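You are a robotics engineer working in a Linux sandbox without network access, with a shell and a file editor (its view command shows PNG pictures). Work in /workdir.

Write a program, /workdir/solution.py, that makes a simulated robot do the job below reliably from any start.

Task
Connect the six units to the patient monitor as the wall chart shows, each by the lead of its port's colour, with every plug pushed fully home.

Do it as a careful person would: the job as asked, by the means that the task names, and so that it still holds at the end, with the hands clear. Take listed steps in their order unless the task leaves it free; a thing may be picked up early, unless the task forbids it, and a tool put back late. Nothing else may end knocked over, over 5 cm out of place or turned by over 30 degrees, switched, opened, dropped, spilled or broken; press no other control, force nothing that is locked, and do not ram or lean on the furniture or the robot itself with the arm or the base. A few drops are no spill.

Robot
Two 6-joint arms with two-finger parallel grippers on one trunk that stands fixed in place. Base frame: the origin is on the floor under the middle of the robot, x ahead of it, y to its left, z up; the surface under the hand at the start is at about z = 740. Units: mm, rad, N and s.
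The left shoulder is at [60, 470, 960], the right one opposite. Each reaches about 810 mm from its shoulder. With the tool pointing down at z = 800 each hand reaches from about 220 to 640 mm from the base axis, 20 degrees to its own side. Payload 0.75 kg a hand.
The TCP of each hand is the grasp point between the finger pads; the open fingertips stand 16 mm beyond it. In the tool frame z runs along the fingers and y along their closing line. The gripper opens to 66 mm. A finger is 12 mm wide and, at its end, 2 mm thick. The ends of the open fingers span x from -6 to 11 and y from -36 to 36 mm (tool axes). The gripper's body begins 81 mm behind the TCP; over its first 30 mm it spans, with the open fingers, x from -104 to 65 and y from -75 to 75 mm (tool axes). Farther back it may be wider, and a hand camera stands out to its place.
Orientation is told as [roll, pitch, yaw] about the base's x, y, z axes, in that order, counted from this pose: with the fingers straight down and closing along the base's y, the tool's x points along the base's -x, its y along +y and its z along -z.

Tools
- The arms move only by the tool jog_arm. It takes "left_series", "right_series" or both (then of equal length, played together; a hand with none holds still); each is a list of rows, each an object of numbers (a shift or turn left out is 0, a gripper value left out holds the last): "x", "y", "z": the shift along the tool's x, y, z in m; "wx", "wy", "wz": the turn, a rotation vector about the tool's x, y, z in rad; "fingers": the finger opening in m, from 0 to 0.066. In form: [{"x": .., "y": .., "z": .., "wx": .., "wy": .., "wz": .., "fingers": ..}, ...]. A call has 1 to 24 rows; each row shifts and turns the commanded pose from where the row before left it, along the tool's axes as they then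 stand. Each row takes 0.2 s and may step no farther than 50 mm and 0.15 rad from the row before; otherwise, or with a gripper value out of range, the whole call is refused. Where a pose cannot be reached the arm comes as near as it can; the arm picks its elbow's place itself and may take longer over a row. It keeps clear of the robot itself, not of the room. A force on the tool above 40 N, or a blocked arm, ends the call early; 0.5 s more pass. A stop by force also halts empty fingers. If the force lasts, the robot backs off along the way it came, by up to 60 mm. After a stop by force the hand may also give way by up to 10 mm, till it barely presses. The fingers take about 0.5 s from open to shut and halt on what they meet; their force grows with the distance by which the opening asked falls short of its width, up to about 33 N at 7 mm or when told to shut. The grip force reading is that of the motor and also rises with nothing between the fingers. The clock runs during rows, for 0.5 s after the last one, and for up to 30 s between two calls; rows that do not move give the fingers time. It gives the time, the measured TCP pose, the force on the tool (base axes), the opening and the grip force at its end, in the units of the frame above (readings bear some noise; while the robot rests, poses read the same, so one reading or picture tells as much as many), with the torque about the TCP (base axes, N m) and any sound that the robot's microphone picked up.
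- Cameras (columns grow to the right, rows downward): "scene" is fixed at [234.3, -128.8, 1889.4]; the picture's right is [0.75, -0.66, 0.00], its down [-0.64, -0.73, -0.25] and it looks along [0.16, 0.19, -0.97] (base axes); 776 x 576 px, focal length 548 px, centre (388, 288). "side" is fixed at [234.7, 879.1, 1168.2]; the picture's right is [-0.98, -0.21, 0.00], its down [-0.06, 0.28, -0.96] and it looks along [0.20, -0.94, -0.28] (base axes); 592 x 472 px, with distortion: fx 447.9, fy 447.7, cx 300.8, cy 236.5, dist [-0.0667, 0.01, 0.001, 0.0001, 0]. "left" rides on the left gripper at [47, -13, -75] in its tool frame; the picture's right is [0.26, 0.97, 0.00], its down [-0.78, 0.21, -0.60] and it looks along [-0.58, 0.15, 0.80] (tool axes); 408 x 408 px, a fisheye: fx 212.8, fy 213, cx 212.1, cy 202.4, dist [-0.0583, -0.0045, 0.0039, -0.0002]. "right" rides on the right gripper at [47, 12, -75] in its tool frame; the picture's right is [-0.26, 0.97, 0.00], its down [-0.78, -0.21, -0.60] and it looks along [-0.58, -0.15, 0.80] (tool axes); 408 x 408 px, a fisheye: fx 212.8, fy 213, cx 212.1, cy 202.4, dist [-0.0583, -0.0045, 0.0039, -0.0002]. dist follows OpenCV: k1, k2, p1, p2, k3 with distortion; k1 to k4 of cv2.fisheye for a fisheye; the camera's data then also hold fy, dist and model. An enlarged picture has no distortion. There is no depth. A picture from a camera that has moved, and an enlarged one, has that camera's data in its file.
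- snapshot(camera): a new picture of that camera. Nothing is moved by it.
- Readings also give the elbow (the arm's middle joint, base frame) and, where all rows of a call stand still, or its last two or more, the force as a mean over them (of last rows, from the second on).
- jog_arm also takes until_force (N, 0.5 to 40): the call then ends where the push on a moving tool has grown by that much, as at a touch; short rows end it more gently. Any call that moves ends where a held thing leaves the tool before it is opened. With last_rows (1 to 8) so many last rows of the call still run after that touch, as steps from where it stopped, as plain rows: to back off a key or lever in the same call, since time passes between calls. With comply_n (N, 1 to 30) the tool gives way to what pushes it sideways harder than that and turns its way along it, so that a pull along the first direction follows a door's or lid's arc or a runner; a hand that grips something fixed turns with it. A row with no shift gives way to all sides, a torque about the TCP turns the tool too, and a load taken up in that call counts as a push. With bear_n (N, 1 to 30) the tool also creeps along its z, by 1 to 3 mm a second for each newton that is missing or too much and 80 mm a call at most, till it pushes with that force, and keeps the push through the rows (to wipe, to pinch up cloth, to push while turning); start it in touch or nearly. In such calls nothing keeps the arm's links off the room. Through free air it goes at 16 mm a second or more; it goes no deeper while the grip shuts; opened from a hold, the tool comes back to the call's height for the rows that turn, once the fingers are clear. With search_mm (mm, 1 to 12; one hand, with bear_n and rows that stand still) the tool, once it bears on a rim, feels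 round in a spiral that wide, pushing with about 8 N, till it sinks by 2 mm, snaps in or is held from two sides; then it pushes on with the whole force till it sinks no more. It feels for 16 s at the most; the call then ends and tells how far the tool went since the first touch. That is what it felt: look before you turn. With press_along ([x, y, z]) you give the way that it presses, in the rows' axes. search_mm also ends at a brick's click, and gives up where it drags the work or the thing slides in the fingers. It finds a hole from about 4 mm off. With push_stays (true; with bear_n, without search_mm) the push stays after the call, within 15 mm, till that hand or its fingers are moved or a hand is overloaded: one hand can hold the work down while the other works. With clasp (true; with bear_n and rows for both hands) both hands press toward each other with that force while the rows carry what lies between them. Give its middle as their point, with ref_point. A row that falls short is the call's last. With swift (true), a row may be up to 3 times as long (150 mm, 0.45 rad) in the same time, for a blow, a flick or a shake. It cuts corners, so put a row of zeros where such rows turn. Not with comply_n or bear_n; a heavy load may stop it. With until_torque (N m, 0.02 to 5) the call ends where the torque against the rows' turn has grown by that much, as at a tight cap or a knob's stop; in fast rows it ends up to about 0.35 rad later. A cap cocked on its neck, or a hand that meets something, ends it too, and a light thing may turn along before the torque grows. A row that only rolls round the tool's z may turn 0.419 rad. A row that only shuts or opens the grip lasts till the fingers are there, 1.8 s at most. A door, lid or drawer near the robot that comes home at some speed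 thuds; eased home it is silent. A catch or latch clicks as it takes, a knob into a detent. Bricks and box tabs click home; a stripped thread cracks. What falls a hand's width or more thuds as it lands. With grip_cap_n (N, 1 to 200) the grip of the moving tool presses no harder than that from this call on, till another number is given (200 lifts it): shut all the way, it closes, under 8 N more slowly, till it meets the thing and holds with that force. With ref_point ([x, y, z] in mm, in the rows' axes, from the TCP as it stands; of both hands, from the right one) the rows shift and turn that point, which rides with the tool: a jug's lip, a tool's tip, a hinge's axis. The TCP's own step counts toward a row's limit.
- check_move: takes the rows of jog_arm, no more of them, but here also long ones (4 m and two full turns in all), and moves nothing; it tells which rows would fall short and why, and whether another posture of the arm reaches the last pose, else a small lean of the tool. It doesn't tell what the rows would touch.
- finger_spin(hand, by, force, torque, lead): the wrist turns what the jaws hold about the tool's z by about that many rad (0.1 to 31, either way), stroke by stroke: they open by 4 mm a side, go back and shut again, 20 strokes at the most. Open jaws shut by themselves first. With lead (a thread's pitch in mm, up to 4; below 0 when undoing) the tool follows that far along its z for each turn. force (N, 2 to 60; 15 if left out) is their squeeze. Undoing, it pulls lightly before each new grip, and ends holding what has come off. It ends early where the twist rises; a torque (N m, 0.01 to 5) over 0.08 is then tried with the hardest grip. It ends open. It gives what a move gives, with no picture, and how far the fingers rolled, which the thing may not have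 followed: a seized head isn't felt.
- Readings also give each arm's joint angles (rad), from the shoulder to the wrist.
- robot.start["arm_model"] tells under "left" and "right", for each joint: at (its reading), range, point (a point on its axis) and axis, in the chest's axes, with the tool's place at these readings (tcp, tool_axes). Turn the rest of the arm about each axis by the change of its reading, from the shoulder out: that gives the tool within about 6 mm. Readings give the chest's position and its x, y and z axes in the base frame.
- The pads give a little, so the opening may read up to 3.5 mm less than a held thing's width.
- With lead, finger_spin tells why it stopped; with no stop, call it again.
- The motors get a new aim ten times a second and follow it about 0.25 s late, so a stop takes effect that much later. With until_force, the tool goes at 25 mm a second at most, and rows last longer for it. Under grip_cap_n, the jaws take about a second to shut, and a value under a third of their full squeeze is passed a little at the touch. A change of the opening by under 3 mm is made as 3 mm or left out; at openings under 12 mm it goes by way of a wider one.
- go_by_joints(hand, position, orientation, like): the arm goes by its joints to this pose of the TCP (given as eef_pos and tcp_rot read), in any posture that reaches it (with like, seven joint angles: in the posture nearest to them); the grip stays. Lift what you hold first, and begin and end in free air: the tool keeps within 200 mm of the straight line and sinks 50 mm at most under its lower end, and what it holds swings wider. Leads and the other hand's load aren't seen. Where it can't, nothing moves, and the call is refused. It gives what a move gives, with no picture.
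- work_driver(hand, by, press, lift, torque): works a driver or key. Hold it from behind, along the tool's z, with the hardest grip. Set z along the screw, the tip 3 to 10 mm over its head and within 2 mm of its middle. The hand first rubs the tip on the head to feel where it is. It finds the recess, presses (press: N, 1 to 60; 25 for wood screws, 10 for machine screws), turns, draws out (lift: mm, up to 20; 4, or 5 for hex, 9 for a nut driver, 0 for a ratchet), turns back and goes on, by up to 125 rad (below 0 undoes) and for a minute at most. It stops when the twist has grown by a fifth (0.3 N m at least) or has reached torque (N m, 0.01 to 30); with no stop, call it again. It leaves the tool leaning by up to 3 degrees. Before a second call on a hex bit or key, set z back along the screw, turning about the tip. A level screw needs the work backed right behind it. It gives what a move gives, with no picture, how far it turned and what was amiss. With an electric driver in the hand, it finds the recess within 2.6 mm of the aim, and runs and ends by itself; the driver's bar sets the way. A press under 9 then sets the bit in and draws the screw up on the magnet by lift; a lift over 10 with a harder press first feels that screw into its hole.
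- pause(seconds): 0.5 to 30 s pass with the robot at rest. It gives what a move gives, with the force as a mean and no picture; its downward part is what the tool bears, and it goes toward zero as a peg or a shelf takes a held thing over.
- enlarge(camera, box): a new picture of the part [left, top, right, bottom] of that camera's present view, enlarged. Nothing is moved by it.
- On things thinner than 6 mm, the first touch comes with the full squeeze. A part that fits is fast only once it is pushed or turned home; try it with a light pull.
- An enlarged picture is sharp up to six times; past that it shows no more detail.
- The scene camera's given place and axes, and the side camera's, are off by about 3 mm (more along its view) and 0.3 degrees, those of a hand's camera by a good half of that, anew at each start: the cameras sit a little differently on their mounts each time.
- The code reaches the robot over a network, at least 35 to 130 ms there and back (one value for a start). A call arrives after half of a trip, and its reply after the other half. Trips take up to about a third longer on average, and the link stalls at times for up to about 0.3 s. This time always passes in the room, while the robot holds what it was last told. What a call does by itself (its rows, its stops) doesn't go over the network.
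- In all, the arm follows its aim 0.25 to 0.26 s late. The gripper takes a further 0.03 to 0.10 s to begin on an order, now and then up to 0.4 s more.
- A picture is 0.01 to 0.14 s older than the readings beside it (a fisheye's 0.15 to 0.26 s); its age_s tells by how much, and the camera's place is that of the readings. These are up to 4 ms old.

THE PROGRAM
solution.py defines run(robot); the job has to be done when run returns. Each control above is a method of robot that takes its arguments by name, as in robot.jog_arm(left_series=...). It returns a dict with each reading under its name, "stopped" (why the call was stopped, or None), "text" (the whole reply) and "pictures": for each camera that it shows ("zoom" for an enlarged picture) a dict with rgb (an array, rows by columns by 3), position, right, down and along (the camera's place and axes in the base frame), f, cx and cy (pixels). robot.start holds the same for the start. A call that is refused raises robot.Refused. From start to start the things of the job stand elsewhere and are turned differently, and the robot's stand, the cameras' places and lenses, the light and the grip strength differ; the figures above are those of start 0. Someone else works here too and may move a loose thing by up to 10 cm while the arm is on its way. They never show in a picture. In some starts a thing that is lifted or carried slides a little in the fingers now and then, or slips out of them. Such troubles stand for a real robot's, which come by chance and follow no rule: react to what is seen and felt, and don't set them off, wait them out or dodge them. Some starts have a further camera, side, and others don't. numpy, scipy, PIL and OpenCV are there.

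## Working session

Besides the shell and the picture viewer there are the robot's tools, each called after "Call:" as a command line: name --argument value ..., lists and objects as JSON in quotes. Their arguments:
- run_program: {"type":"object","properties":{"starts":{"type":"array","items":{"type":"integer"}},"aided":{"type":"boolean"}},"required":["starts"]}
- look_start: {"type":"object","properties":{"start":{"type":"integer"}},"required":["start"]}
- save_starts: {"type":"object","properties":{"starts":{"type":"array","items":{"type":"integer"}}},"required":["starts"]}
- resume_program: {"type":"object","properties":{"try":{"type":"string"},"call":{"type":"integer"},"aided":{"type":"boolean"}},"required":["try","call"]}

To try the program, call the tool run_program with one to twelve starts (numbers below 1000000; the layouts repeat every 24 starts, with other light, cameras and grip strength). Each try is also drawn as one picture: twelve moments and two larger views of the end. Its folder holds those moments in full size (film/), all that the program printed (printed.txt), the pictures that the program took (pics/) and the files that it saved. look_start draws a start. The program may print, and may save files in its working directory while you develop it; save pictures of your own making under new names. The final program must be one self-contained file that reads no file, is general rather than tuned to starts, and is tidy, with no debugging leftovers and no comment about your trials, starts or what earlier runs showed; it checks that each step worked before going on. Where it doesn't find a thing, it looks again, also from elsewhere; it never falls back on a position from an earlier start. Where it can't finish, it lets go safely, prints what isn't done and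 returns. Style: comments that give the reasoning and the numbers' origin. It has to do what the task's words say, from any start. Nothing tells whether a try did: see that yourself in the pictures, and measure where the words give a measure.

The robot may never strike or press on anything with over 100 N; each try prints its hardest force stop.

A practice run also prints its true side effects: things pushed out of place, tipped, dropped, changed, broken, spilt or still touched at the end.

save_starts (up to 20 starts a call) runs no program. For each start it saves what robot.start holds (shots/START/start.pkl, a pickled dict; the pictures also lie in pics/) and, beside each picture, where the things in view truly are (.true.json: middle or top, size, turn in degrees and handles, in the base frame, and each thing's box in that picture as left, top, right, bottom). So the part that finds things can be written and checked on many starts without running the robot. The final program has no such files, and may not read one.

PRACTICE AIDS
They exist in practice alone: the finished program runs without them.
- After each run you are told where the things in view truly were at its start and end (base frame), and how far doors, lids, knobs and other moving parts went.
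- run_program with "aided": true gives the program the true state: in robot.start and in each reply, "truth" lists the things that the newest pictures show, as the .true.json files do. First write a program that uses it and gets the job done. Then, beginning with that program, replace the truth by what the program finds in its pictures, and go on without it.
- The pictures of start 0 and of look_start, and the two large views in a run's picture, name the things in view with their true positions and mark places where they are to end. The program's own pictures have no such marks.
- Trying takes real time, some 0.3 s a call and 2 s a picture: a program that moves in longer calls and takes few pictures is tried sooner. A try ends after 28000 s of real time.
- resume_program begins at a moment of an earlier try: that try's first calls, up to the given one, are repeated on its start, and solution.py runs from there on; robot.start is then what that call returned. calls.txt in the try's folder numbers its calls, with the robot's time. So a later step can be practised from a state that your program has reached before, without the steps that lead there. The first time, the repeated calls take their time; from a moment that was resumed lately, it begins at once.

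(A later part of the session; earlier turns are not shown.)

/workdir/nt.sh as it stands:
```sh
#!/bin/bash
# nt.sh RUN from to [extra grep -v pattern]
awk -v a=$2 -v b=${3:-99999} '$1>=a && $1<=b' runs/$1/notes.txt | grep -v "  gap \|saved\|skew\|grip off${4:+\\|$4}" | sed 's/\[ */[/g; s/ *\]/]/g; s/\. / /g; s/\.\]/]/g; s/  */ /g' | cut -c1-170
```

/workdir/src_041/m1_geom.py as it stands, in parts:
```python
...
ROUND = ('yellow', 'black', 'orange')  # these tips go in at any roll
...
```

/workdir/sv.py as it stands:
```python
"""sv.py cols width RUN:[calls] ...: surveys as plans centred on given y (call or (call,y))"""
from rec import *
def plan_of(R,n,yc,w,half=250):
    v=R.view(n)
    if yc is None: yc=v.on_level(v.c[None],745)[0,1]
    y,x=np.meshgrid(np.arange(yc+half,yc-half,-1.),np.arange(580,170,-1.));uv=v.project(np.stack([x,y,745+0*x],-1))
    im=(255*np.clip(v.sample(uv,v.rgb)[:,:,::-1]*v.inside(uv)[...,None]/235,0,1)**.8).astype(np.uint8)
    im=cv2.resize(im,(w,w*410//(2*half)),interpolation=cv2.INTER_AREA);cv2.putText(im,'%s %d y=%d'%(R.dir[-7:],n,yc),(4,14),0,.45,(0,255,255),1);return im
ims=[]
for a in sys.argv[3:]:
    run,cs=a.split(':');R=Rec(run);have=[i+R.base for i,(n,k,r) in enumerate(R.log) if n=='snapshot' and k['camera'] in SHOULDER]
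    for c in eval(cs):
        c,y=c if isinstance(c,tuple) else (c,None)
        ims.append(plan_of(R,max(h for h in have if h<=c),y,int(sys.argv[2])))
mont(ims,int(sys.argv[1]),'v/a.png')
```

Call:
run_program --starts '[72,74,75,76,78,79,80,81,85,89,90,95]'

```text
start 72: the program ran to its end; ended at 942 s after 685 calls; force stops 0; side effects: none; picture: runs/041_start72/film.png
truly, at the start (base frame, mm): red lead middle [367.0, 210.0, 743.0]; red plug middle [372.0, 341.0, 747.0], turned -7.0 degrees; red plug middle [417.0, 335.0, 747.0], turned -7.0 degrees; blue lead middle [457.0, 209.0, 744.0]; blue plug middle [462.0, 339.0, 747.0], turned -21.0 degrees; blue plug middle [505.0, 323.0, 747.0], turned -21.0 degrees; yellow lead middle [385.0, 20.0, 743.0]; yellow plug middle [348.0, 116.0, 747.0], turned 8.0 degrees; yellow plug middle [394.0, 123.0, 747.0], turned 8.0 degrees; orange lead middle [486.0, 119.0, 743.0]; orange plug middle [439.0, 27.0, 747.0], turned 166.0 degrees; orange plug middle [483.0, 16.0, 747.0], turned 166.0 degrees; green lead middle [263.0, -135.0, 743.0]; green plug middle [282.0, -263.0, 747.0], turned -161.0 degrees; green plug middle [325.0, -248.0, 747.0], turned -161.0 degrees; black lead middle [415.0, -226.0, 743.0]
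truly, at the end (base frame, mm): red lead middle [452.0, 263.0, 755.0]; red plug middle [589.0, 406.0, 781.0], turned -101.0 degrees; red plug middle [536.0, 92.0, 780.0], turned -101.0 degrees; blue lead middle [457.0, 200.0, 762.0]; blue plug middle [575.0, 321.0, 780.0], turned -98.0 degrees; blue plug middle [529.0, 57.0, 780.0], turned -102.0 degrees; yellow lead middle [465.0, 180.0, 762.0]; yellow plug middle [568.0, 221.0, 780.0], turned -100.0 degrees; yellow plug middle [552.0, 125.0, 780.0], turned -100.0 degrees; orange lead middle [418.0, -87.0, 762.0]; orange plug middle [504.0, -154.0, 780.0], turned -100.0 degrees; orange plug middle [522.0, -52.0, 780.0], turned -100.0 degrees; green lead middle [399.0, -95.0, 762.0]; green plug middle [480.0, -245.0, 780.0], turned -99.0 degrees; green plug middle [525.0, 20.0, 780.0], turned -99.0 degrees; black lead middle [380.0, -156.0, 759.0]
home 12 set()
calls 685 real 2091 s, in calls 1991 s

start 74: the program ran to its end; ended at 1944 s after 1299 calls; force stops 2, the hardest at 40 N; side effects: none; picture: runs/041_start74/film.png
truly, at the start (base frame, mm): red lead middle [306.0, 110.0, 743.0]; red plug middle [221.0, 225.0, 747.0], turned 27.0 degrees; red plug middle [262.0, 246.0, 747.0], turned 27.0 degrees; blue lead middle [335.0, 248.0, 743.0]; blue plug middle [304.0, 372.0, 747.0], turned 4.0 degrees; blue plug middle [350.0, 375.0, 747.0], turned 4.0 degrees; yellow lead middle [370.0, -203.0, 746.0]; yellow plug middle [279.0, -154.0, 747.0], turned 47.0 degrees; yellow plug middle [326.0, -105.0, 747.0], turned 37.0 degrees; orange lead middle [427.0, 49.0, 743.0]; orange plug middle [383.0, -45.0, 747.0], turned 168.0 degrees; orange plug middle [428.0, -54.0, 747.0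], turned 168.0 degrees; green lead middle [407.0, -306.0, 744.0]; green plug middle [343.0, -418.0, 747.0], turned 163.0 degrees; green plug middle [390.0, -437.0, 747.0], turned 165.0 degrees; black lead middle [389.0, -240.0, 745.0]
truly, at the end (base frame, mm): red lead middle [361.0, 162.0, 765.0]; red plug middle [430.0, 355.0, 780.0], turned -71.0 degrees; red plug middle [489.0, 1.0, 780.0], turned -82.0 degrees; blue lead middle [377.0, 93.0, 759.0]; blue plug middle [451.0, 248.0, 780.0], turned -80.0 degrees; blue plug middle [495.0, -34.0, 780.0], turned -82.0 degrees; yellow lead middle [440.0, -23.0, 767.0]; yellow plug middle [493.0, 38.0, 780.0], turned 100.0 degrees; yellow plug middle [423.0, 68.0, 780.0], turned -17.0 degrees; orange lead middle [437.0, -201.0, 769.0]; orange plug middle [514.0, -261.0, 780.0], turned -55.0 degrees; orange plug middle [522.0, -139.0, 780.0], turned -81.0 degrees; green lead middle [452.0, -173.0, 772.0]; green plug middle [542.0, -316.0, 780.0], turned -81.0 degrees; green plug middle [502.0, -70.0, 780.0], turned -79.0 degrees; black lead middle [469.0, -207.0, 773.0]
641 the right arm was stopped: stopped in row 3 (right hand): the held thing left the tool; the commanded pose is now the measured one
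742 the black cable is no longer where it was
943 something lies under the fingers
1009 something lies under the fingers
1169 the right arm was stopped: stopped in row 5 (right hand): the force on the tool passed its limit at 40 N (the readings are from after the stop); the commanded pose is now the measured one
1180 the yellow port of the yellow unit was not found
1199 the yellow port of the yellow unit was not found
1216 something lies under the fingers
1265 something lies under the fingers
1284 the yellow port of the yellow unit was not found
Not done: the yellow lead is not home in the monitor.
home 12 {('yellow', 'monitor')}
calls 1299 real 4654 s, in calls 4265 s

start 75: the program ran to its end; ended at 1222 s after 852 calls; force stops 2, the hardest at 40 N; side effects: none; picture: runs/041_start75/film.png
truly, at the start (base frame, mm): red lead middle [441.0, 317.0, 743.0]; red plug middle [392.0, 451.0, 747.0], turned 11.0 degrees; red plug middle [437.0, 460.0, 747.0], turned 11.0 degrees; blue lead middle [474.0, 179.0, 751.0]; blue plug middle [409.0, 266.0, 747.0], turned 25.0 degrees; blue plug middle [451.0, 285.0, 747.0], turned 25.0 degrees; yellow lead middle [246.0, -64.0, 743.0]; yellow plug middle [277.0, 34.0, 747.0], turned -30.0 degrees; yellow plug middle [317.0, 11.0, 747.0], turned -30.0 degrees; orange lead middle [406.0, 131.0, 743.0]; orange plug middle [398.0, 28.0, 747.0], turned -171.0 degrees; orange plug middle [443.0, 35.0, 747.0], turned -171.0 degrees; green lead middle [254.0, -237.0, 743.0]; green plug middle [212.0, -360.0, 747.0], turned 171.0 degrees; green plug middle [258.0, -367.0, 747.0], turned 171.0 degrees; black lead middle [409.0, -137.0, 743.0]
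truly, at the end (base frame, mm): red lead middle [410.0, 226.0, 760.0]; red plug middle [544.0, 374.0, 781.0], turned -88.0 degrees; red plug middle [504.0, 63.0, 780.0], turned -98.0 degrees; blue lead middle [423.0, 169.0, 758.0]; blue plug middle [534.0, 283.0, 780.0], turned -95.0 degrees; blue plug middle [499.0, 27.0, 780.0], turned -98.0 degrees; yellow lead middle [429.0, 152.0, 762.0]; yellow plug middle [532.0, 186.0, 780.0], turned -98.0 degrees; yellow plug middle [520.0, 96.0, 780.0], turned -98.0 degrees; orange lead middle [393.0, -120.0, 765.0]; orange plug middle [479.0, -195.0, 780.0], turned -98.0 degrees; orange plug middle [494.0, -82.0, 780.0], turned -98.0 degrees; green lead middle [374.0, -132.0, 761.0]; green plug middle [458.0, -282.0, 780.0], turned -98.0 degrees; green plug middle [496.0, -10.0, 780.0], turned -97.0 degrees; black lead middle [367.0, -199.0, 756.0]
566 the fingers shut on 21 mm, not on the blue plug alone
591 the left arm was stopped: stopped in row 12 (left hand): the held thing left the tool; the commanded pose is now the measured one
home 12 set()
calls 852 real 2765 s, in calls 2599 s

start 76: the program ran to its end; ended at 991 s after 683 calls; force stops 0; side effects: none; picture: runs/041_start76/film.png
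truly, at the start (base frame, mm): red lead middle [429.0, 318.0, 743.0]; red plug middle [407.0, 459.0, 747.0], turned 0.0 degrees; red plug middle [453.0, 458.0, 747.0], turned 0.0 degrees; blue lead middle [470.0, 209.0, 744.0]; blue plug middle [429.0, 323.0, 747.0], turned 22.0 degrees; blue plug middle [472.0, 340.0, 747.0], turned 22.0 degrees; yellow lead middle [273.0, 20.0, 743.0]; yellow plug middle [271.0, 123.0, 747.0], turned -11.0 degrees; yellow plug middle [316.0, 114.0, 747.0], turned -11.0 degrees; orange lead middle [469.0, 138.0, 746.0]; orange plug middle [406.0, 63.0, 747.0], turned 143.0 degrees; orange plug middle [443.0, 36.0, 747.0], turned 143.0 degrees; green lead middle [252.0, -305.0, 743.0]; green plug middle [209.0, -418.0, 747.0], turned 154.0 degrees; green plug middle [251.0, -438.0, 747.0], turned 154.0 degrees; black lead middle [391.0, -159.0, 743.0]
truly, at the end (base frame, mm): red lead middle [412.0, 229.0, 760.0]; red plug middle [549.0, 382.0, 780.0], turned -94.0 degrees; red plug middle [484.0, 44.0, 780.0], turned -102.0 degrees; blue lead middle [405.0, 165.0, 761.0]; blue plug middle [529.0, 281.0, 780.0], turned -95.0 degrees; blue plug middle [478.0, 8.0, 780.0], turned -101.0 degrees; yellow lead middle [415.0, 137.0, 762.0]; yellow plug middle [519.0, 160.0, 780.0], turned -101.0 degrees; yellow plug middle [502.0, 76.0, 780.0], turned -101.0 degrees; orange lead middle [363.0, -131.0, 767.0]; orange plug middle [448.0, -197.0, 780.0], turned -102.0 degrees; orange plug middle [467.0, -100.0, 780.0], turned -101.0 degrees; green lead middle [339.0, -135.0, 762.0]; green plug middle [418.0, -279.0, 781.0], turned -111.0 degrees; green plug middle [473.0, -28.0, 780.0], turned -100.0 degrees; black lead middle [365.0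, -210.0, 778.0]
home 12 set()
calls 683 real 2217 s, in calls 2099 s

start 78: the program ran to its end; ended at 1683 s after 1129 calls; force stops 2, the hardest at 42 N; side effects: none; picture: runs/041_start78/film.png
truly, at the start (base frame, mm): red lead middle [316.0, 455.0, 743.0]; red plug middle [360.0, 591.0, 747.0], turned -27.0 degrees; red plug middle [401.0, 569.0, 747.0], turned -27.0 degrees; blue lead middle [407.0, 322.0, 744.0]; blue plug middle [356.0, 439.0, 747.0], turned 14.0 degrees; blue plug middle [401.0, 449.0, 747.0], turned 14.0 degrees; yellow lead middle [310.0, -17.0, 745.0]; yellow plug middle [233.0, 62.0, 747.0], turned 33.0 degrees; yellow plug middle [310.0, 89.0, 747.0], turned 15.0 degrees; orange lead middle [407.0, 240.0, 744.0]; orange plug middle [401.0, 136.0, 747.0], turned -172.0 degrees; orange plug middle [447.0, 146.0, 747.0], turned -170.0 degrees; green lead middle [429.0, -294.0, 795.0]; green plug middle [357.0, -374.0, 747.0], turned 155.0 degrees; green plug middle [398.0, -394.0, 747.0], turned 155.0 degrees; black lead middle [306.0, -100.0, 743.0]
truly, at the end (base frame, mm): red lead middle [375.0, 303.0, 760.0]; red plug middle [498.0, 455.0, 780.0], turned -93.0 degrees; red plug middle [484.0, 153.0, 780.0], turned -93.0 degrees; blue lead middle [399.0, 232.0, 756.0]; blue plug middle [482.0, 117.0, 780.0], turned -92.0 degrees; blue plug middle [493.0, 366.0, 780.0], turned -92.0 degrees; yellow lead middle [430.0, 193.0, 769.0]; yellow plug middle [496.0, 267.0, 780.0], turned -87.0 degrees; yellow plug middle [495.0, 188.0, 780.0], turned -93.0 degrees; orange lead middle [393.0, -15.0, 767.0]; orange plug middle [463.0, -38.0, 780.0], turned -131.0 degrees; orange plug middle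 [487.0, 9.0, 780.0], turned -93.0 degrees; green lead middle [453.0, -28.0, 782.0]; green plug middle [469.0, -185.0, 780.0], turned -95.0 degrees; green plug middle [482.0, 81.0, 780.0], turned -93.0 degrees; black lead middle [394.0, -100.0, 763.0]
376 the left arm was stopped: stopped (left hand): the force on the tool passed its limit at 42 N (the readings are from after the stop); the commanded pose is now the measured one
408 the yellow plug lies out of reach
416 the yellow plug lies out of reach
545 something lies under the fingers
586 something lies under the fingers
1044 the orange port of the orange unit was not found
1079 the orange port of the orange unit was not found
1114 the orange port of the orange unit was not found
Not done: the orange lead is not home in the orange unit.
home 12 {('orange', 'orange')}
calls 1129 real 4119 s, in calls 3874 s

start 79: the program ran to its end; ended at 1042 s after 733 calls; force stops 0; side effects: none; picture: runs/041_start79/film.png
truly, at the start (base frame, mm): red lead middle [360.0, 202.0, 743.0]; red plug middle [326.0, 326.0, 747.0], turned 17.0 degrees; red plug middle [370.0, 339.0, 747.0], turned 17.0 degrees; blue lead middle [454.0, 201.0, 744.0]; blue plug middle [450.0, 303.0, 747.0], turned -24.0 degrees; blue plug middle [492.0, 285.0, 747.0], turned -24.0 degrees; yellow lead middle [387.0, 4.0, 743.0]; yellow plug middle [352.0, 102.0, 747.0], turned 7.0 degrees; yellow plug middle [398.0, 107.0, 747.0], turned 7.0 degrees; orange lead middle [438.0, 94.0, 743.0]; orange plug middle [425.0, -8.0, 747.0], turned -174.0 degrees; orange plug middle [470.0, -4.0, 747.0], turned -174.0 degrees; green lead middle [307.0, -177.0, 743.0]; green plug middle [350.0, -300.0, 747.0], turned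 -151.0 degrees; green plug middle [387.0, -279.0, 747.0], turned -153.0 degrees; black lead middle [431.0, -247.0, 743.0]
truly, at the end (base frame, mm): red lead middle [443.0, 269.0, 757.0]; red plug middle [554.0, 431.0, 781.0], turned -89.0 degrees; red plug middle [549.0, 97.0, 780.0], turned -93.0 degrees; blue lead middle [484.0, 215.0, 767.0]; blue plug middle [553.0, 327.0, 780.0], turned -91.0 degrees; blue plug middle [549.0, 60.0, 780.0], turned -91.0 degrees; yellow lead middle [465.0, 168.0, 760.0]; yellow plug middle [562.0, 218.0, 780.0], turned -91.0 degrees; yellow plug middle [561.0, 132.0, 780.0], turned -91.0 degrees; orange lead middle [460.0, -85.0, 761.0]; orange plug middle [555.0, -137.0, 780.0], turned -92.0 degrees; orange plug middle [557.0, -48.0, 780.0], turned -91.0 degrees; green lead middle [446.0, -115.0, 760.0]; green plug middle [545.0, -258.0, 780.0], turned -91.0 degrees; green plug middle [550.0, 23.0, 780.0], turned -90.0 degrees; black lead middle [440.0, -183.0, 760.0]
250 the fingers shut on 21 mm, not on the orange plug alone
home 12 set()
calls 733 real 2279 s, in calls 2141 s

start 80: the program ran to its end; ended at 981 s after 658 calls; force stops 1, the hardest at 40 N; side effects: none; picture: runs/041_start80/film.png
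truly, at the start (base frame, mm): red lead middle [319.0, 350.0, 743.0]; red plug middle [263.0, 481.0, 747.0], turned 14.0 degrees; red plug middle [308.0, 492.0, 747.0], turned 14.0 degrees; blue lead middle [436.0, 211.0, 743.0]; blue plug middle [372.0, 321.0, 747.0], turned 20.0 degrees; blue plug middle [415.0, 337.0, 747.0], turned 20.0 degrees; yellow lead middle [377.0, -96.0, 743.0]; yellow plug middle [299.0, -28.0, 747.0], turned 36.0 degrees; yellow plug middle [336.0, -1.0, 747.0], turned 36.0 degrees; orange lead middle [476.0, 124.0, 745.0]; orange plug middle [419.0, 41.0, 747.0], turned 152.0 degrees; orange plug middle [459.0, 20.0, 747.0], turned 152.0 degrees; green lead middle [327.0, -215.0, 743.0]; green plug middle [324.0, -345.0, 747.0], turned -171.0 degrees; green plug middle [370.0, -337.0, 747.0], turned -171.0 degrees; black lead middle [511.0, -160.0, 787.0]
truly, at the end (base frame, mm): red lead middle [372.0, 249.0, 759.0]; red plug middle [463.0, 437.0, 780.0], turned -58.0 degrees; red plug middle [499.0, 114.0, 780.0], turned -85.0 degrees; blue lead middle [386.0, 202.0, 758.0]; blue plug middle [475.0, 343.0, 780.0], turned -84.0 degrees; blue plug middle [503.0, 78.0, 780.0], turned -87.0 degrees; yellow lead middle [403.0, 195.0, 766.0]; yellow plug middle [492.0, 259.0, 780.0], turned -86.0 degrees; yellow plug middle [506.0, 150.0, 780.0], turned -84.0 degrees; orange lead middle [433.0, -91.0, 767.0]; orange plug middle [535.0, -126.0, 780.0], turned -84.0 degrees; orange plug middle [525.0, -29.0, 780.0], turned -84.0 degrees; green lead middle [417.0, -101.0, 761.0]; green plug middle [536.0, -222.0, 781.0], turned -86.0 degrees; green plug middle [509.0, 42.0, 780.0], turned -83.0 degrees; black lead middle [423.0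, -171.0, 756.0]
home 12 set()
calls 658 real 2161 s, in calls 2010 s

start 81: the program ran to its end; ended at 1667 s after 1029 calls; force stops 1, the hardest at 40 N; side effects: none; picture: runs/041_start81/film.png
truly, at the start (base frame, mm): red lead middle [293.0, 111.0, 743.0]; red plug middle [212.0, 201.0, 747.0], turned 16.0 degrees; red plug middle [256.0, 213.0, 747.0], turned 16.0 degrees; blue lead middle [347.0, 138.0, 773.0]; blue plug middle [312.0, 239.0, 747.0], turned 0.0 degrees; blue plug middle [358.0, 238.0, 747.0], turned 0.0 degrees; yellow lead middle [320.0, -78.0, 743.0]; yellow plug middle [274.0, 14.0, 747.0], turned 14.0 degrees; yellow plug middle [319.0, 25.0, 747.0], turned 14.0 degrees; orange lead middle [398.0, 74.0, 744.0]; orange plug middle [421.0, -27.0, 747.0], turned -154.0 degrees; orange plug middle [462.0, -7.0, 747.0], turned -154.0 degrees; green lead middle [371.0, -320.0, 743.0]; green plug middle [366.0, -450.0, 747.0], turned -172.0 degrees; green plug middle [412.0, -443.0, 747.0], turned -172.0 degrees; black lead middle [463.0, -177.0, 743.0]
truly, at the end (base frame, mm): red lead middle [376.0, 163.0, 760.0]; red plug middle [433.0, 358.0, 781.0], turned -81.0 degrees; red plug middle [491.0, 40.0, 780.0], turned -79.0 degrees; blue lead middle [417.0, 171.0, 768.0]; blue plug middle [439.0, 303.0, 779.0], turned -113.0 degrees; blue plug middle [498.0, 6.0, 780.0], turned -81.0 degrees; yellow lead middle [411.0, 158.0, 764.0]; yellow plug middle [473.0, 174.0, 780.0], turned -94.0 degrees; yellow plug middle [495.0, 78.0, 780.0], turned -80.0 degrees; orange lead middle [443.0, -154.0, 763.0]; orange plug middle [547.0, -206.0, 780.0], turned -84.0 degrees; orange plug middle [527.0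, -100.0, 780.0], turned -79.0 degrees; green lead middle [433.0, -189.0, 762.0]; green plug middle [559.0, -310.0, 781.0], turned -79.0 degrees; green plug middle [507.0, -30.0, 780.0], turned -79.0 degrees; black lead middle [438.0, -243.0, 756.0]
211 the right arm was stopped: stopped (right hand): the force on the tool passed its limit at 40 N (the readings are from after the stop); the commanded pose is now the measured one
356 the fingers shut on 0 mm, not on the yellow plug alone
500 the blue plug is not seen in the fingers
534 the blue plug is not seen in the fingers
595 the blue plug is not seen in the fingers
652 the blue plug lies out of reach
home 12 set()
calls 1029 real 3675 s, in calls 3432 s

start 85: the program ran to its end; ended at 1166 s after 822 calls; force stops 0; side effects: none; picture: runs/041_start85/film.png
truly, at the start (base frame, mm): red lead middle [262.0, 114.0, 743.0]; red plug middle [263.0, 257.0, 747.0], turned -10.0 degrees; red plug middle [308.0, 249.0, 747.0], turned -10.0 degrees; blue lead middle [333.0, 199.0, 743.0]; blue plug middle [344.0, 330.0, 747.0], turned -25.0 degrees; blue plug middle [385.0, 311.0, 747.0], turned -25.0 degrees; yellow lead middle [298.0, -143.0, 743.0]; yellow plug middle [288.0, -40.0, 747.0], turned -7.0 degrees; yellow plug middle [334.0, -45.0, 747.0], turned -7.0 degrees; orange lead middle [454.0, 38.0, 743.0]; orange plug middle [420.0, -60.0, 747.0], turned 174.0 degrees; orange plug middle [466.0, -64.0, 747.0], turned 174.0 degrees; green lead middle [555.0, -368.0, 795.0]; green plug middle [484.0, -443.0, 747.0], turned 154.0 degrees; green plug middle [526.0, -464.0, 747.0], turned 154.0 degrees; black lead middle [412.0, -230.0, 743.0]
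truly, at the end (base frame, mm): red lead middle [369.0, 225.0, 760.0]; red plug middle [446.0, 413.0, 780.0], turned -76.0 degrees; red plug middle [501.0, 75.0, 780.0], turned -82.0 degrees; blue lead middle [387.0, 159.0, 759.0]; blue plug middle [464.0, 316.0, 780.0], turned -81.0 degrees; blue plug middle [506.0, 40.0, 780.0], turned -83.0 degrees; yellow lead middle [402.0, 155.0, 764.0]; yellow plug middle [488.0, 227.0, 780.0], turned -81.0 degrees; yellow plug middle [505.0, 112.0, 780.0], turned -82.0 degrees; orange lead middle [443.0, -123.0, 760.0]; orange plug middle [545.0, -152.0, 780.0], turned -82.0 degrees; orange plug middle [531.0, -66.0, 780.0], turned -81.0 degrees; green lead middle [452.0, -143.0, 774.0]; green plug middle [550.0, -242.0, 780.0], turned -80.0 degrees; green plug middle [513.0, 4.0, 780.0], turned 100.0 degrees; black lead middle [427.0, -162.0, 759.0]
427 the fingers shut on 21 mm, not on the green plug alone
461 the green plug is not seen in the fingers
565 the green plug lies out of reach
home 12 set()
calls 822 real 2660 s, in calls 2498 s

start 89: the program ran to its end; ended at 1709 s after 1185 calls; force stops 3, the hardest at 40 N; side effects: none; picture: runs/041_start89/film.png
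truly, at the start (base frame, mm): red lead middle [413.0, 241.0, 743.0]; red plug middle [456.0, 377.0, 747.0], turned -27.0 degrees; red plug middle [497.0, 356.0, 747.0], turned -27.0 degrees; blue lead middle [465.0, 26.0, 746.0]; blue plug middle [473.0, 150.0, 747.0], turned -10.0 degrees; blue plug middle [519.0, 142.0, 747.0], turned -10.0 degrees; yellow lead middle [329.0, -243.0, 743.0]; yellow plug middle [274.0, -155.0, 747.0], turned 19.0 degrees; yellow plug middle [318.0, -140.0, 747.0], turned 19.0 degrees; orange lead middle [460.0, 19.0, 743.0]; orange plug middle [413.0, -73.0, 747.0], turned 166.0 degrees; orange plug middle [457.0, -84.0, 747.0], turned 166.0 degrees; green lead middle [438.0, -518.0, 790.0]; green plug middle [353.0, -581.0, 747.0], turned 144.0 degrees; green plug middle [390.0, -608.0, 747.0], turned 144.0 degrees; black lead middle [392.0, -303.0, 743.0]
truly, at the end (base frame, mm): red lead middle [428.0, 104.0, 759.0]; red plug middle [553.0, 267.0, 781.0], turned -94.0 degrees; red plug middle [517.0, -67.0, 780.0], turned -97.0 degrees; blue lead middle [458.0, 20.0, 774.0]; blue plug middle [513.0, -102.0, 780.0], turned -98.0 degrees; blue plug middle [541.0, 159.0, 780.0], turned -92.0 degrees; yellow lead middle [489.0, -28.0, 772.0]; yellow plug middle [533.0, 42.0, 780.0], turned -85.0 degrees; yellow plug middle [532.0, -32.0, 780.0], turned -96.0 degrees; orange lead middle [410.0, -249.0, 766.0]; orange plug middle [501.0, -312.0, 780.0], turned -97.0 degrees; orange plug middle [512.0, -211.0, 780.0], turned -96.0 degrees; green lead middle [402.0, -258.0, 766.0]; green plug middle [511.0, -139.0, 780.0], turned -95.0 degrees; green plug middle [481.0, -402.0, 780.0], turned -97.0 degrees; black lead middle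 [380.0, -324.0, 756.0]
336 the right arm was stopped: out of reach
373 something lies under the fingers
439 the yellow plug is not seen in the fingers
955 the green plug is not seen in the fingers
973 the green plug is no longer where it was
1029 the green plug is not seen in the fingers
home 12 set()
calls 1185 real 3903 s, in calls 3699 s

start 90: the program ran to its end; ended at 1006 s after 701 calls; force stops 0; side effects: none; picture: runs/041_start90/film.png
truly, at the start (base frame, mm): red lead middle [330.0, 374.0, 743.0]; red plug middle [329.0, 516.0, 747.0], turned -9.0 degrees; red plug middle [375.0, 509.0, 747.0], turned -9.0 degrees; blue lead middle [417.0, 267.0, 743.0]; blue plug middle [388.0, 387.0, 747.0], turned 13.0 degrees; blue plug middle [432.0, 397.0, 747.0], turned 13.0 degrees; yellow lead middle [352.0, -27.0, 743.0]; yellow plug middle [298.0, 61.0, 747.0], turned 19.0 degrees; yellow plug middle [342.0, 76.0, 747.0], turned 19.0 degrees; orange lead middle [453.0, 201.0, 777.0]; orange plug middle [403.0, 143.0, 747.0], turned 155.0 degrees; orange plug middle [445.0, 124.0, 747.0], turned 155.0 degrees; green lead middle [391.0, -121.0, 743.0]; green plug middle [308.0, -221.0, 747.0], turned 151.0 degrees; green plug middle [348.0, -244.0, 747.0], turned 151.0 degrees; black lead middle [488.0, -206.0, 743.0]
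truly, at the end (base frame, mm): red lead middle [391.0, 280.0, 761.0]; red plug middle [487.0, 463.0, 780.0], turned -77.0 degrees; red plug middle [506.0, 118.0, 780.0], turned -88.0 degrees; blue lead middle [400.0, 215.0, 760.0]; blue plug middle [497.0, 355.0, 780.0], turned -87.0 degrees; blue plug middle [508.0, 82.0, 780.0], turned -88.0 degrees; yellow lead middle [414.0, 196.0, 763.0]; yellow plug middle [506.0, 256.0, 780.0], turned -75.0 degrees; yellow plug middle [515.0, 154.0, 780.0], turned -88.0 degrees; orange lead middle [443.0, -78.0, 803.0]; orange plug middle [526.0, -119.0, 780.0], turned -88.0 degrees; orange plug middle [522.0, -26.0, 780.0], turned -87.0 degrees; green lead middle [410.0, -89.0, 761.0]; green plug middle [522.0, -214.0, 780.0], turned -88.0 degrees; green plug middle [511.0, 46.0, 780.0], turned -87.0 degrees; black lead middle [444.0, -147.0, 773.0]
home 12 set()
calls 701 real 2320 s, in calls 2182 s

start 95: the program ran to its end; ended at 1638 s after 1173 calls; force stops 8, the hardest at 54 N; side effects: none; picture: runs/041_start95/film.png
truly, at the start (base frame, mm): red lead middle [373.0, 430.0, 747.0]; red plug middle [309.0, 555.0, 747.0], turned 13.0 degrees; red plug middle [354.0, 565.0, 747.0], turned 13.0 degrees; blue lead middle [335.0, 361.0, 743.0]; blue plug middle [279.0, 476.0, 747.0], turned 16.0 degrees; blue plug middle [323.0, 489.0, 747.0], turned 16.0 degrees; yellow lead middle [325.0, 4.0, 743.0]; yellow plug middle [285.0, 99.0, 747.0], turned 10.0 degrees; yellow plug middle [330.0, 107.0, 747.0], turned 10.0 degrees; orange lead middle [335.0, 205.0, 743.0]; orange plug middle [392.0, 119.0, 747.0], turned -133.0 degrees; orange plug middle [424.0, 153.0, 747.0], turned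 -133.0 degrees; green lead middle [349.0, -180.0, 743.0]; green plug middle [381.0, -305.0, 747.0], turned -155.0 degrees; green plug middle [423.0, -286.0, 747.0], turned -155.0 degrees; black lead middle [473.0, -95.0, 743.0]
truly, at the end (base frame, mm): red lead middle [345.0, 340.0, 762.0]; red plug middle [487.0, 193.0, 780.0], turned 101.0 degrees; red plug middle [409.0, 519.0, 780.0], turned 88.0 degrees; blue lead middle [383.0, 303.0, 778.0]; blue plug middle [445.0, 383.0, 780.0], turned -76.0 degrees; blue plug middle [492.0, 159.0, 779.0], turned -83.0 degrees; yellow lead middle [386.0, 240.0, 761.0]; yellow plug middle [471.0, 300.0, 780.0], turned -73.0 degrees; yellow plug middle [490.0, 230.0, 780.0], turned -77.0 degrees; orange lead middle [481.0, 73.0, 768.0]; orange plug middle [537.0, 2.0, 780.0], turned -117.0 degrees; orange plug middle [530.0, 54.0, 780.0], turned -77.0 degrees; green lead middle [439.0, -42.0, 762.0]; green plug middle [569.0, -160.0, 780.0], turned -78.0 degrees; green plug middle [505.0, 122.0, 780.0], turned -76.0 degrees; black lead middle [448.0, -105.0, 759.0]
507 the fingers shut on 18 mm, not on the black plug alone
843 the left arm was stopped: stopped in row 10 (left hand): the force on the tool passed its limit at 53 N (the readings are from after the stop); the commanded pose is now the measured one
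885 the left arm was stopped: stopped in row 5 (left hand): the force on the tool passed its limit at 46 N (the readings are from after the stop); the commanded pose is now the measured one
904 the left arm was stopped: stopped in row 4 (left hand): the force on the tool passed its limit at 53 N (the readings are from after the stop); the commanded pose is now the measured one
919 the left arm was stopped: stopped in row 3 (left hand): the force on the tool passed its limit at 54 N (the readings are from after the stop); the commanded pose is now the measured one
949 something lies under the fingers
home 12 set()
calls 1173 real 3953 s, in calls 3769 s
```

```bash
cd /workdir; cat > ev.sh <<'E'
#!/bin/bash
./nt.sh $1 $2 ${3:-99999} | grep "WAY\|ROUND\|TROUBLE\|FURTHER\|HOME\|STUCK\|MISSED\|AGAIN\|TUG\|ASKEW\|RESEAT\|ORDER${4:+\\|$4}" | sed 's/the \(left\|right\) arm was stopped: //; s/ roll 0$//' | cut -c1-125
E
chmod +x ev.sh; ./ev.sh 041_start74 20 1300 "CHECK yellow"
```

```text
178 ORDER ('orange', 'yellow', 'blue', 'red', 'black', 'green')
185 ROUND orange orange [384 -35 746 -2 -1 -102] right [0 0 0 6] [360 -69 -102] pivot
228 HOME orange orange [32 -0.2 1.5]
239 WAY orange monitor [477 -136 746 2 3 32] right [45 0 0 1] 
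269 HOME orange monitor [31.1 0.2 -0.8]
279 WAY yellow yellow [285 -160 737 3 1 137] right [45 0 0 1] 
287 ASKEW [362 5 746 0 0 97]
300 ROUND yellow yellow [299 -52 738 -0 0 164] left [0 0 0 6] [299 -52 -56] pivot
344 HOME yellow yellow [30.7 2.9 1.4]
352 ROUND yellow monitor [323 184 745 3 -7 154] left [0 0 -20 6] [353 189 94] pivot
370 RESEAT
401 STUCK yellow monitor [20.5 0.2 -0.3]
408 CHECK yellow monitor 148 0.95 [-10.8 -0.5 -0 0.5 -0 0.6] 1.00
424 AGAIN stuck
429 CHECK yellow monitor 149 0.96 [-2.3 0.1 -0 0.5 -0.1 -0.2] 1.00
443 AGAIN home
448 CHECK yellow monitor 101 0.89 [-1 0.2 -0 0.6 0 -0.3] 0.69
453 WAY blue monitor [346 379 747 3 -1 102] left [45 0 0 1] 
476 HOME blue monitor [9.4 0.7 -0]
484 WAY blue blue [320 287 747 2 -2 89] left [45 0 0 1] 
507 HOME blue blue [11 0.7 -0.7]
518 ROUND red monitor [250 238 747 1 1 88] left [0 0 12 6] [280 242 88] pivot
532 RESEAT
554 HOME red monitor [9 0.7 0.1]
567 ROUND red red [216 229 745 0 -1 97] left [0 0 20 6] [287 271 77] pivot
597 HOME red red [10.1 -0 -0.1]
628 ROUND black black [443 -152 747 0 1 -69] right [20 0 0 6] [468 -482 -89] pivot
641 TROUBLE stopped in row 3 (right hand): the held thing left the tool; the commanded pose is now the measured one
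673 TUG black [439 -127 756 11 -26 175] [455 -164 746 0 0 90] right [0 1 0 2] [442 -329 746 0 0 90]
740 TUG black [457 -215 743 -6 -23 -66] [435 -178 746 0 0 -60] right [20 0 0 2] [340 -93 746 0 0 -60]
742 TROUBLE the black cable is no longer where it was
798 ROUND black black [438 -171 747 -15 -7 -66] right [20 0 15 6] [462 -501 -86] pivot
835 HOME black black [10.9 0.9 -0.9]
870 WAY black monitor [386 -255 752 33 -10 -108] right [45 0 -33 1] 
896 STUCK black monitor [7.4 0 -1.6]
915 AGAIN home
929 WAY green monitor [328 -289 747 0 1 -116] right [45 0 0 1] 
943 TROUBLE something lies under the fingers
990 ROUND green monitor [342 -249 743 62 -16 71] right [20 0 -32 6] [337 -219 71] pivot
992 WAY green monitor [340 -245 746 5 3 67] right [45 0 0 1] 
994 WAY green monitor [341 -245 746 0 1 -114] right [45 0 0 1] 
1009 TROUBLE something lies under the fingers
1027 TUG green [341 -245 746 0 1 -114] [360 -201 746 0 0 70] right [20 0 0 2] [387 -115 746 0 0 70]
1048 WAY green monitor [360 -232 747 0 2 -113] right [45 0 0 1] 
1073 HOME green monitor [13.5 0.2 0.2]
1081 ROUND green green [349 -182 746 0 2 -126] right [0 0 0 6] [383 -207 -86] pivot
1121 STUCK green green [11.1 0.7 -1]
1137 AGAIN home
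1162 CHECK yellow monitor 144 0.92 [-1.5 -0.4 -0 0.1 -0.2 0.3] 1.00
1164 CHECK yellow monitor 79 0.52 [-1.7 -0.2 -0 0.6 -0.1 0.4] 0.71
1166 CHECK yellow monitor 103 0.90 [-1.5 -0.5 -0 0.4 -0.2 0.3] 1.00
1169 TROUBLE stopped in row 5 (right hand): the force on the tool passed its limit at 40 N (the readings are from after the s
1180 TROUBLE the yellow port of the yellow unit was not found
1199 TROUBLE the yellow port of the yellow unit was not found
1202 CHECK yellow monitor 104 0.90 [-1.6 -0.2 -0 0.4 -0.1 0.6] 0.87
1216 TROUBLE something lies under the fingers
1253 CHECK yellow monitor 149 0.96 [-1.5 -0.4 -0 0.6 -0.2 0.3] 1.00
1265 TROUBLE something lies under the fingers
1276 CHECK yellow yellow 13 0.09 [5.3 -1.3 0.1 -10.5 0 -0.1] 0.64
1284 TROUBLE the yellow port of the yellow unit was not found
```

View /workdir/runs/041_start74/film.png

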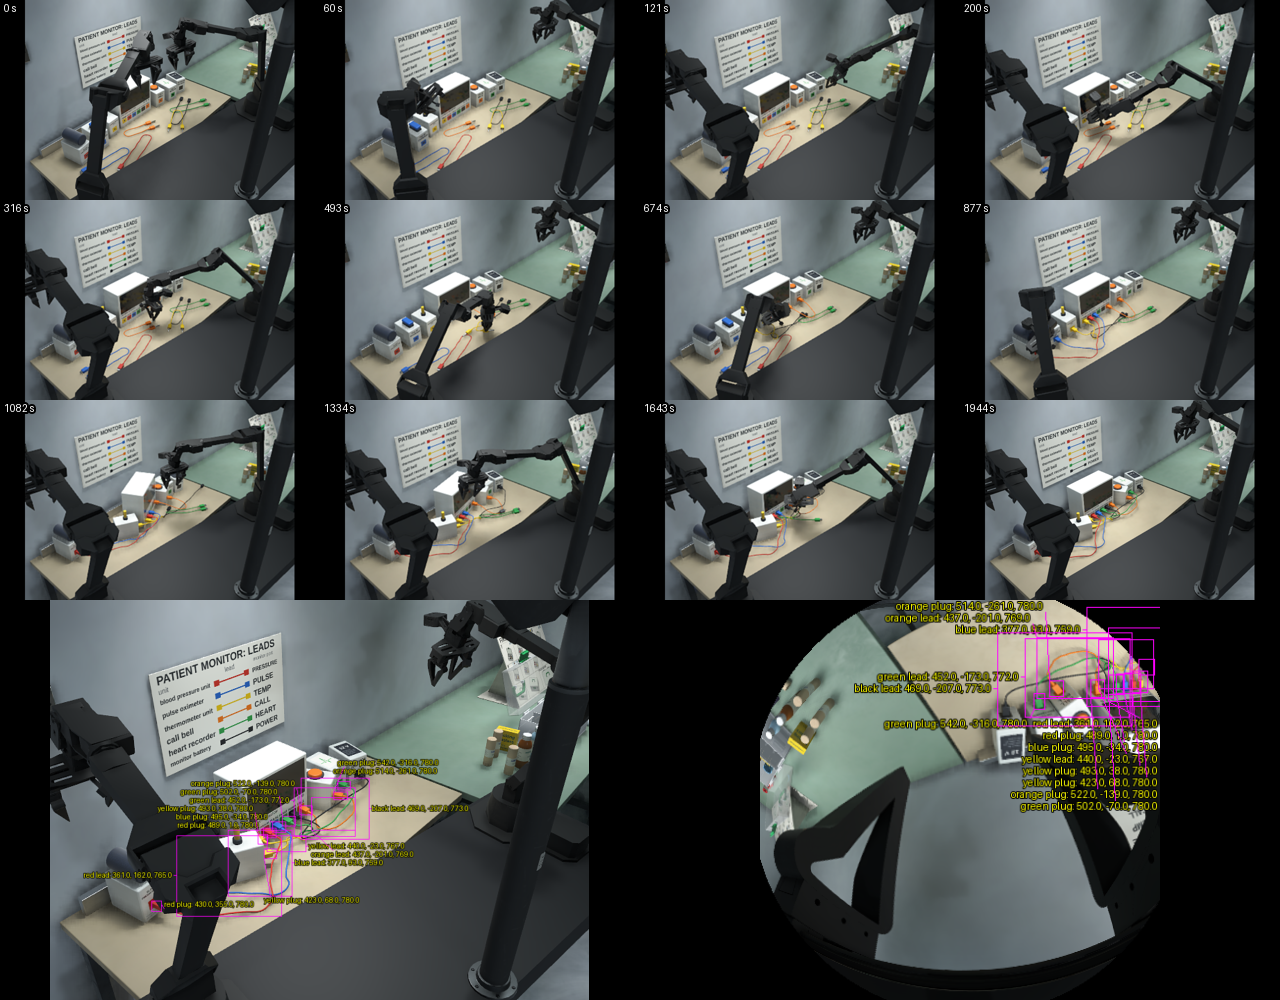

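```bash
cd /workdir && export OMP_NUM_THREADS=1; python3 sv.py 3 440 "041_start74:[(184,-150),(278,-150),(299,-100),(351,0),(452,50),(627,-120),(670,-120),(797,-120),(869,-150)]"
```

```text
(no output)
```

View /workdir/v/a.png

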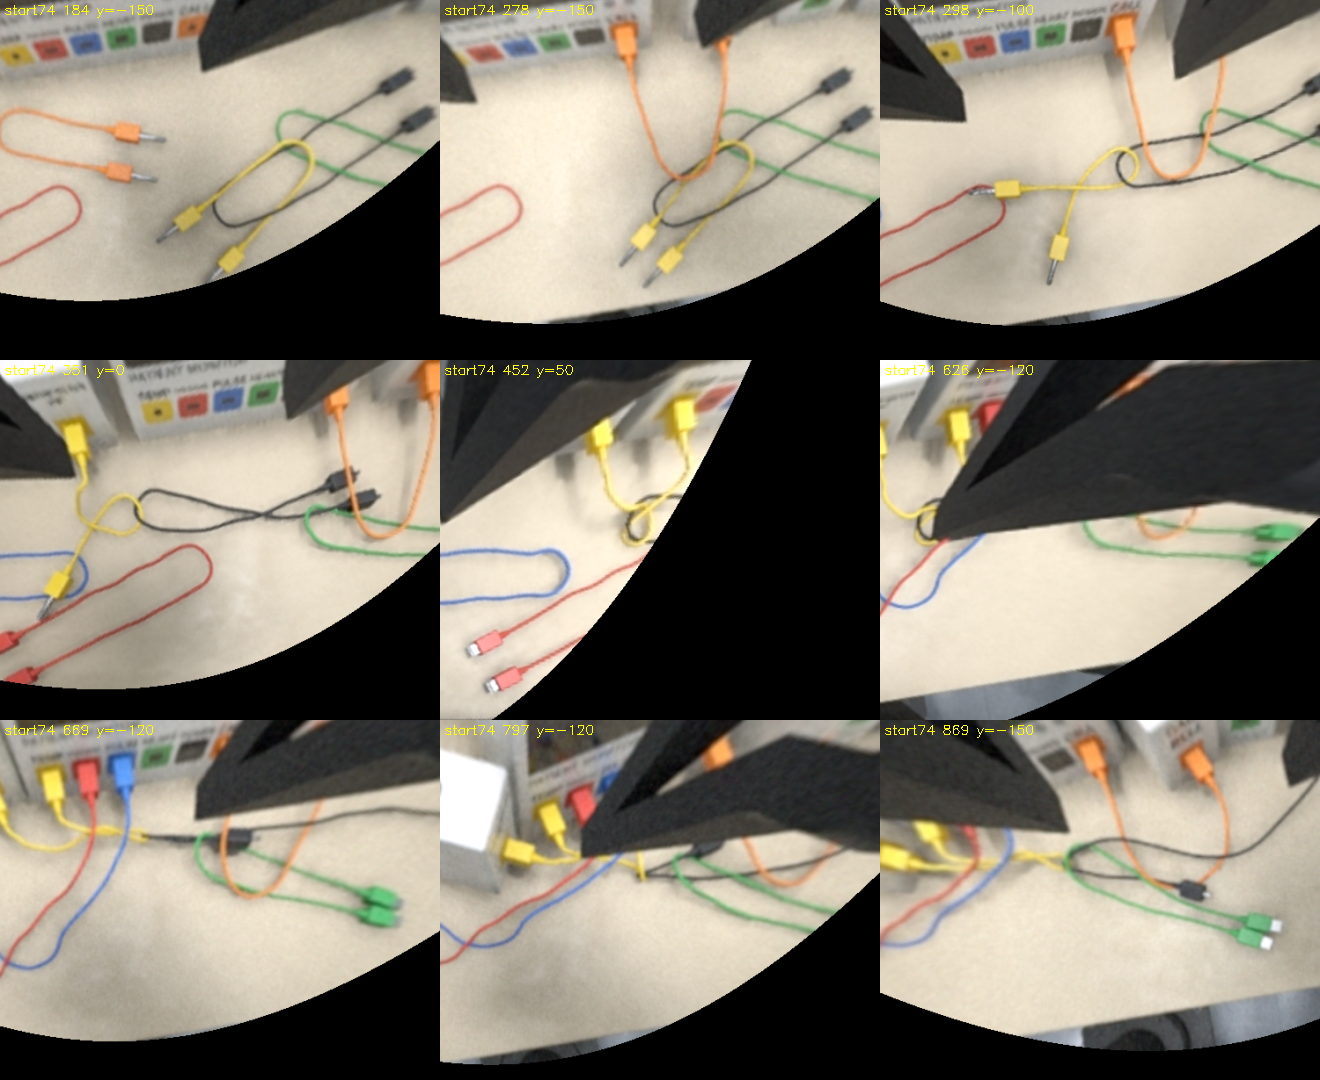

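```bash
cd /workdir && export OMP_NUM_THREADS=1; ./ev.sh 041_start78 20 1300 "CHECK orange orange"; python3 sv.py 3 440 "041_start78:[(66,100),(230,50),(310,100),(405,150),(540,150),(700,-50),(800,-80),(900,-80),(1122,-50)]"
```

```text
72 ROUND green off [399 -392 748 -5 0 -115] right [20 0 0 6] [280 -372 -75]
165 ORDER ('orange', 'yellow', 'black', 'green', 'blue', 'red')
171 WAY orange orange [398 145 747 -2 0 -81] left [35 0 0 1] 
201 STUCK orange orange [23.8 -7.9 -0.5] roll -30
206 CHECK orange orange 127 0.82 [-10.7 0.5 0 -29.5 -0.2 -0.4] 1.00
224 AGAIN stuck
229 CHECK orange orange 146 0.95 [-9.9 -0.6 -0.1 -14.7 0.2 0.4] 1.00
242 AGAIN stuck
247 CHECK orange orange 138 0.91 [-10.6 -0.2 -0 -13.4 0 0.3] 1.00
253 WAY orange monitor [434 96 748 2 1 47] left [45 0 0 1] 
279 HOME orange monitor [30.3 0.3 0.5]
287 ROUND yellow yellow [232 55 746 2 -2 116] left [0 0 12 6] [290 23 96] pivot
325 HOME yellow yellow [30.4 0.9 0.6]
350 TUG yellow [465 291 749 -1 -1 35] [418 256 748 0 0 30] left [20 0 0 2] [380 318 748 0 0 30]
369 ROUND yellow monitor [467 322 746 -1 1 47] left [0 1 -28 6] [429 234 47] 
376 TROUBLE stopped (left hand): the force on the tool passed its limit at 42 N (the readings are from after the stop); the c
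388 ROUND yellow monitor [467 322 747 -0 1 47] left [0 1 -28 6] [429 233 47] 
408 TROUBLE the yellow plug lies out of reach
416 TROUBLE the yellow plug lies out of reach
431 TUG yellow [481 252 746 -65 -14 85] [469 204 748 0 0 70] left [30 0 -28 2] [371 268 748 0 0 70]
454 WAY yellow monitor [413 314 746 0 -0 80] left [45 0 0 1] 
484 HOME yellow monitor [29.5 0.3 0.3]
494 ROUND black monitor [376 -234 754 1 4 -68] right [20 0 0 6] [418 64 32] 
528 WAY black monitor [413 49 757 -23 -2 28] left [45 0 0 1] 
532 WAY black monitor [416 53 751 -1 -1 28] left [45 0 0 1] 
545 TROUBLE something lies under the fingers
569 ROUND black monitor [417 49 746 60 -26 27] left [20 0 -90 6] [448 78 27] pivot
573 WAY black monitor [420 51 751 1 -2 26] left [45 0 0 1] 
586 TROUBLE something lies under the fingers
606 TUG black [420 51 751 1 -2 26] [363 20 748 0 0 20] left [20 1 0 2] [280 -57 748 0 0 20]
631 ROUND black monitor [337 -38 758 2 4 23] left [30 0 -12 6] [365 -100 -17] pivot
634 ROUND black monitor [341 -36 748 -0 0 22] left [20 0 0 6] [313 25 42] pivot
665 HOME black monitor [10.9 0.9 0.3]
674 WAY black black [323 -211 749 -3 3 -64] right [45 0 0 1] 
697 HOME black black [11.6 -0.7 -0.4]
705 ROUND green monitor [369 -329 742 -6 -1 -130] right [20 1 0 6] [386 90 -110] 
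733 ROUND green monitor [381 140 748 2 2 127] left [0 0 -20 6] [351 141 -113] pivot
752 RESEAT
777 HOME green monitor [14.9 -0.4 -0.6]
787 ROUND green green [396 105 743 4 13 -168] right [0 0 -20 6] [331 -12 32] pivot
790 ROUND green green [392 103 746 2 -3 -166] right [30 1 -12 6] [325 -74 -106] 
810 WAY green green [329 -27 761 -12 8 -101] right [25 0 0 1] 
812 WAY green green [329 -29 758 -14 26 -97] right [35 0 0 1] 
844 STUCK green green [13.1 0.2 -0.7]
860 AGAIN home
875 ROUND blue blue [307 154 745 5 -21 109] left [20 0 0 6] [294 575 89] pivot
878 ROUND blue blue [305 160 748 -1 -1 112] left [0 0 0 6] [292 551 92] pivot
913 HOME blue blue [9.8 0.8 0]
921 WAY blue monitor [341 117 749 0 0 -12] left [45 0 0 1] 
944 HOME blue monitor [9.7 0.4 0.4]
952 WAY red monitor [399 570 747 -0 0 63] left [45 0 0 1] 
978 HOME red monitor [9.1 0.6 0.7]
987 WAY red red [360 526 747 -1 0 81] left [45 0 0 1] 
1012 HOME red red [10.7 0.6 0]
1044 TROUBLE the orange port of the orange unit was not found
1079 TROUBLE the orange port of the orange unit was not found
1114 TROUBLE the orange port of the orange unit was not found
```

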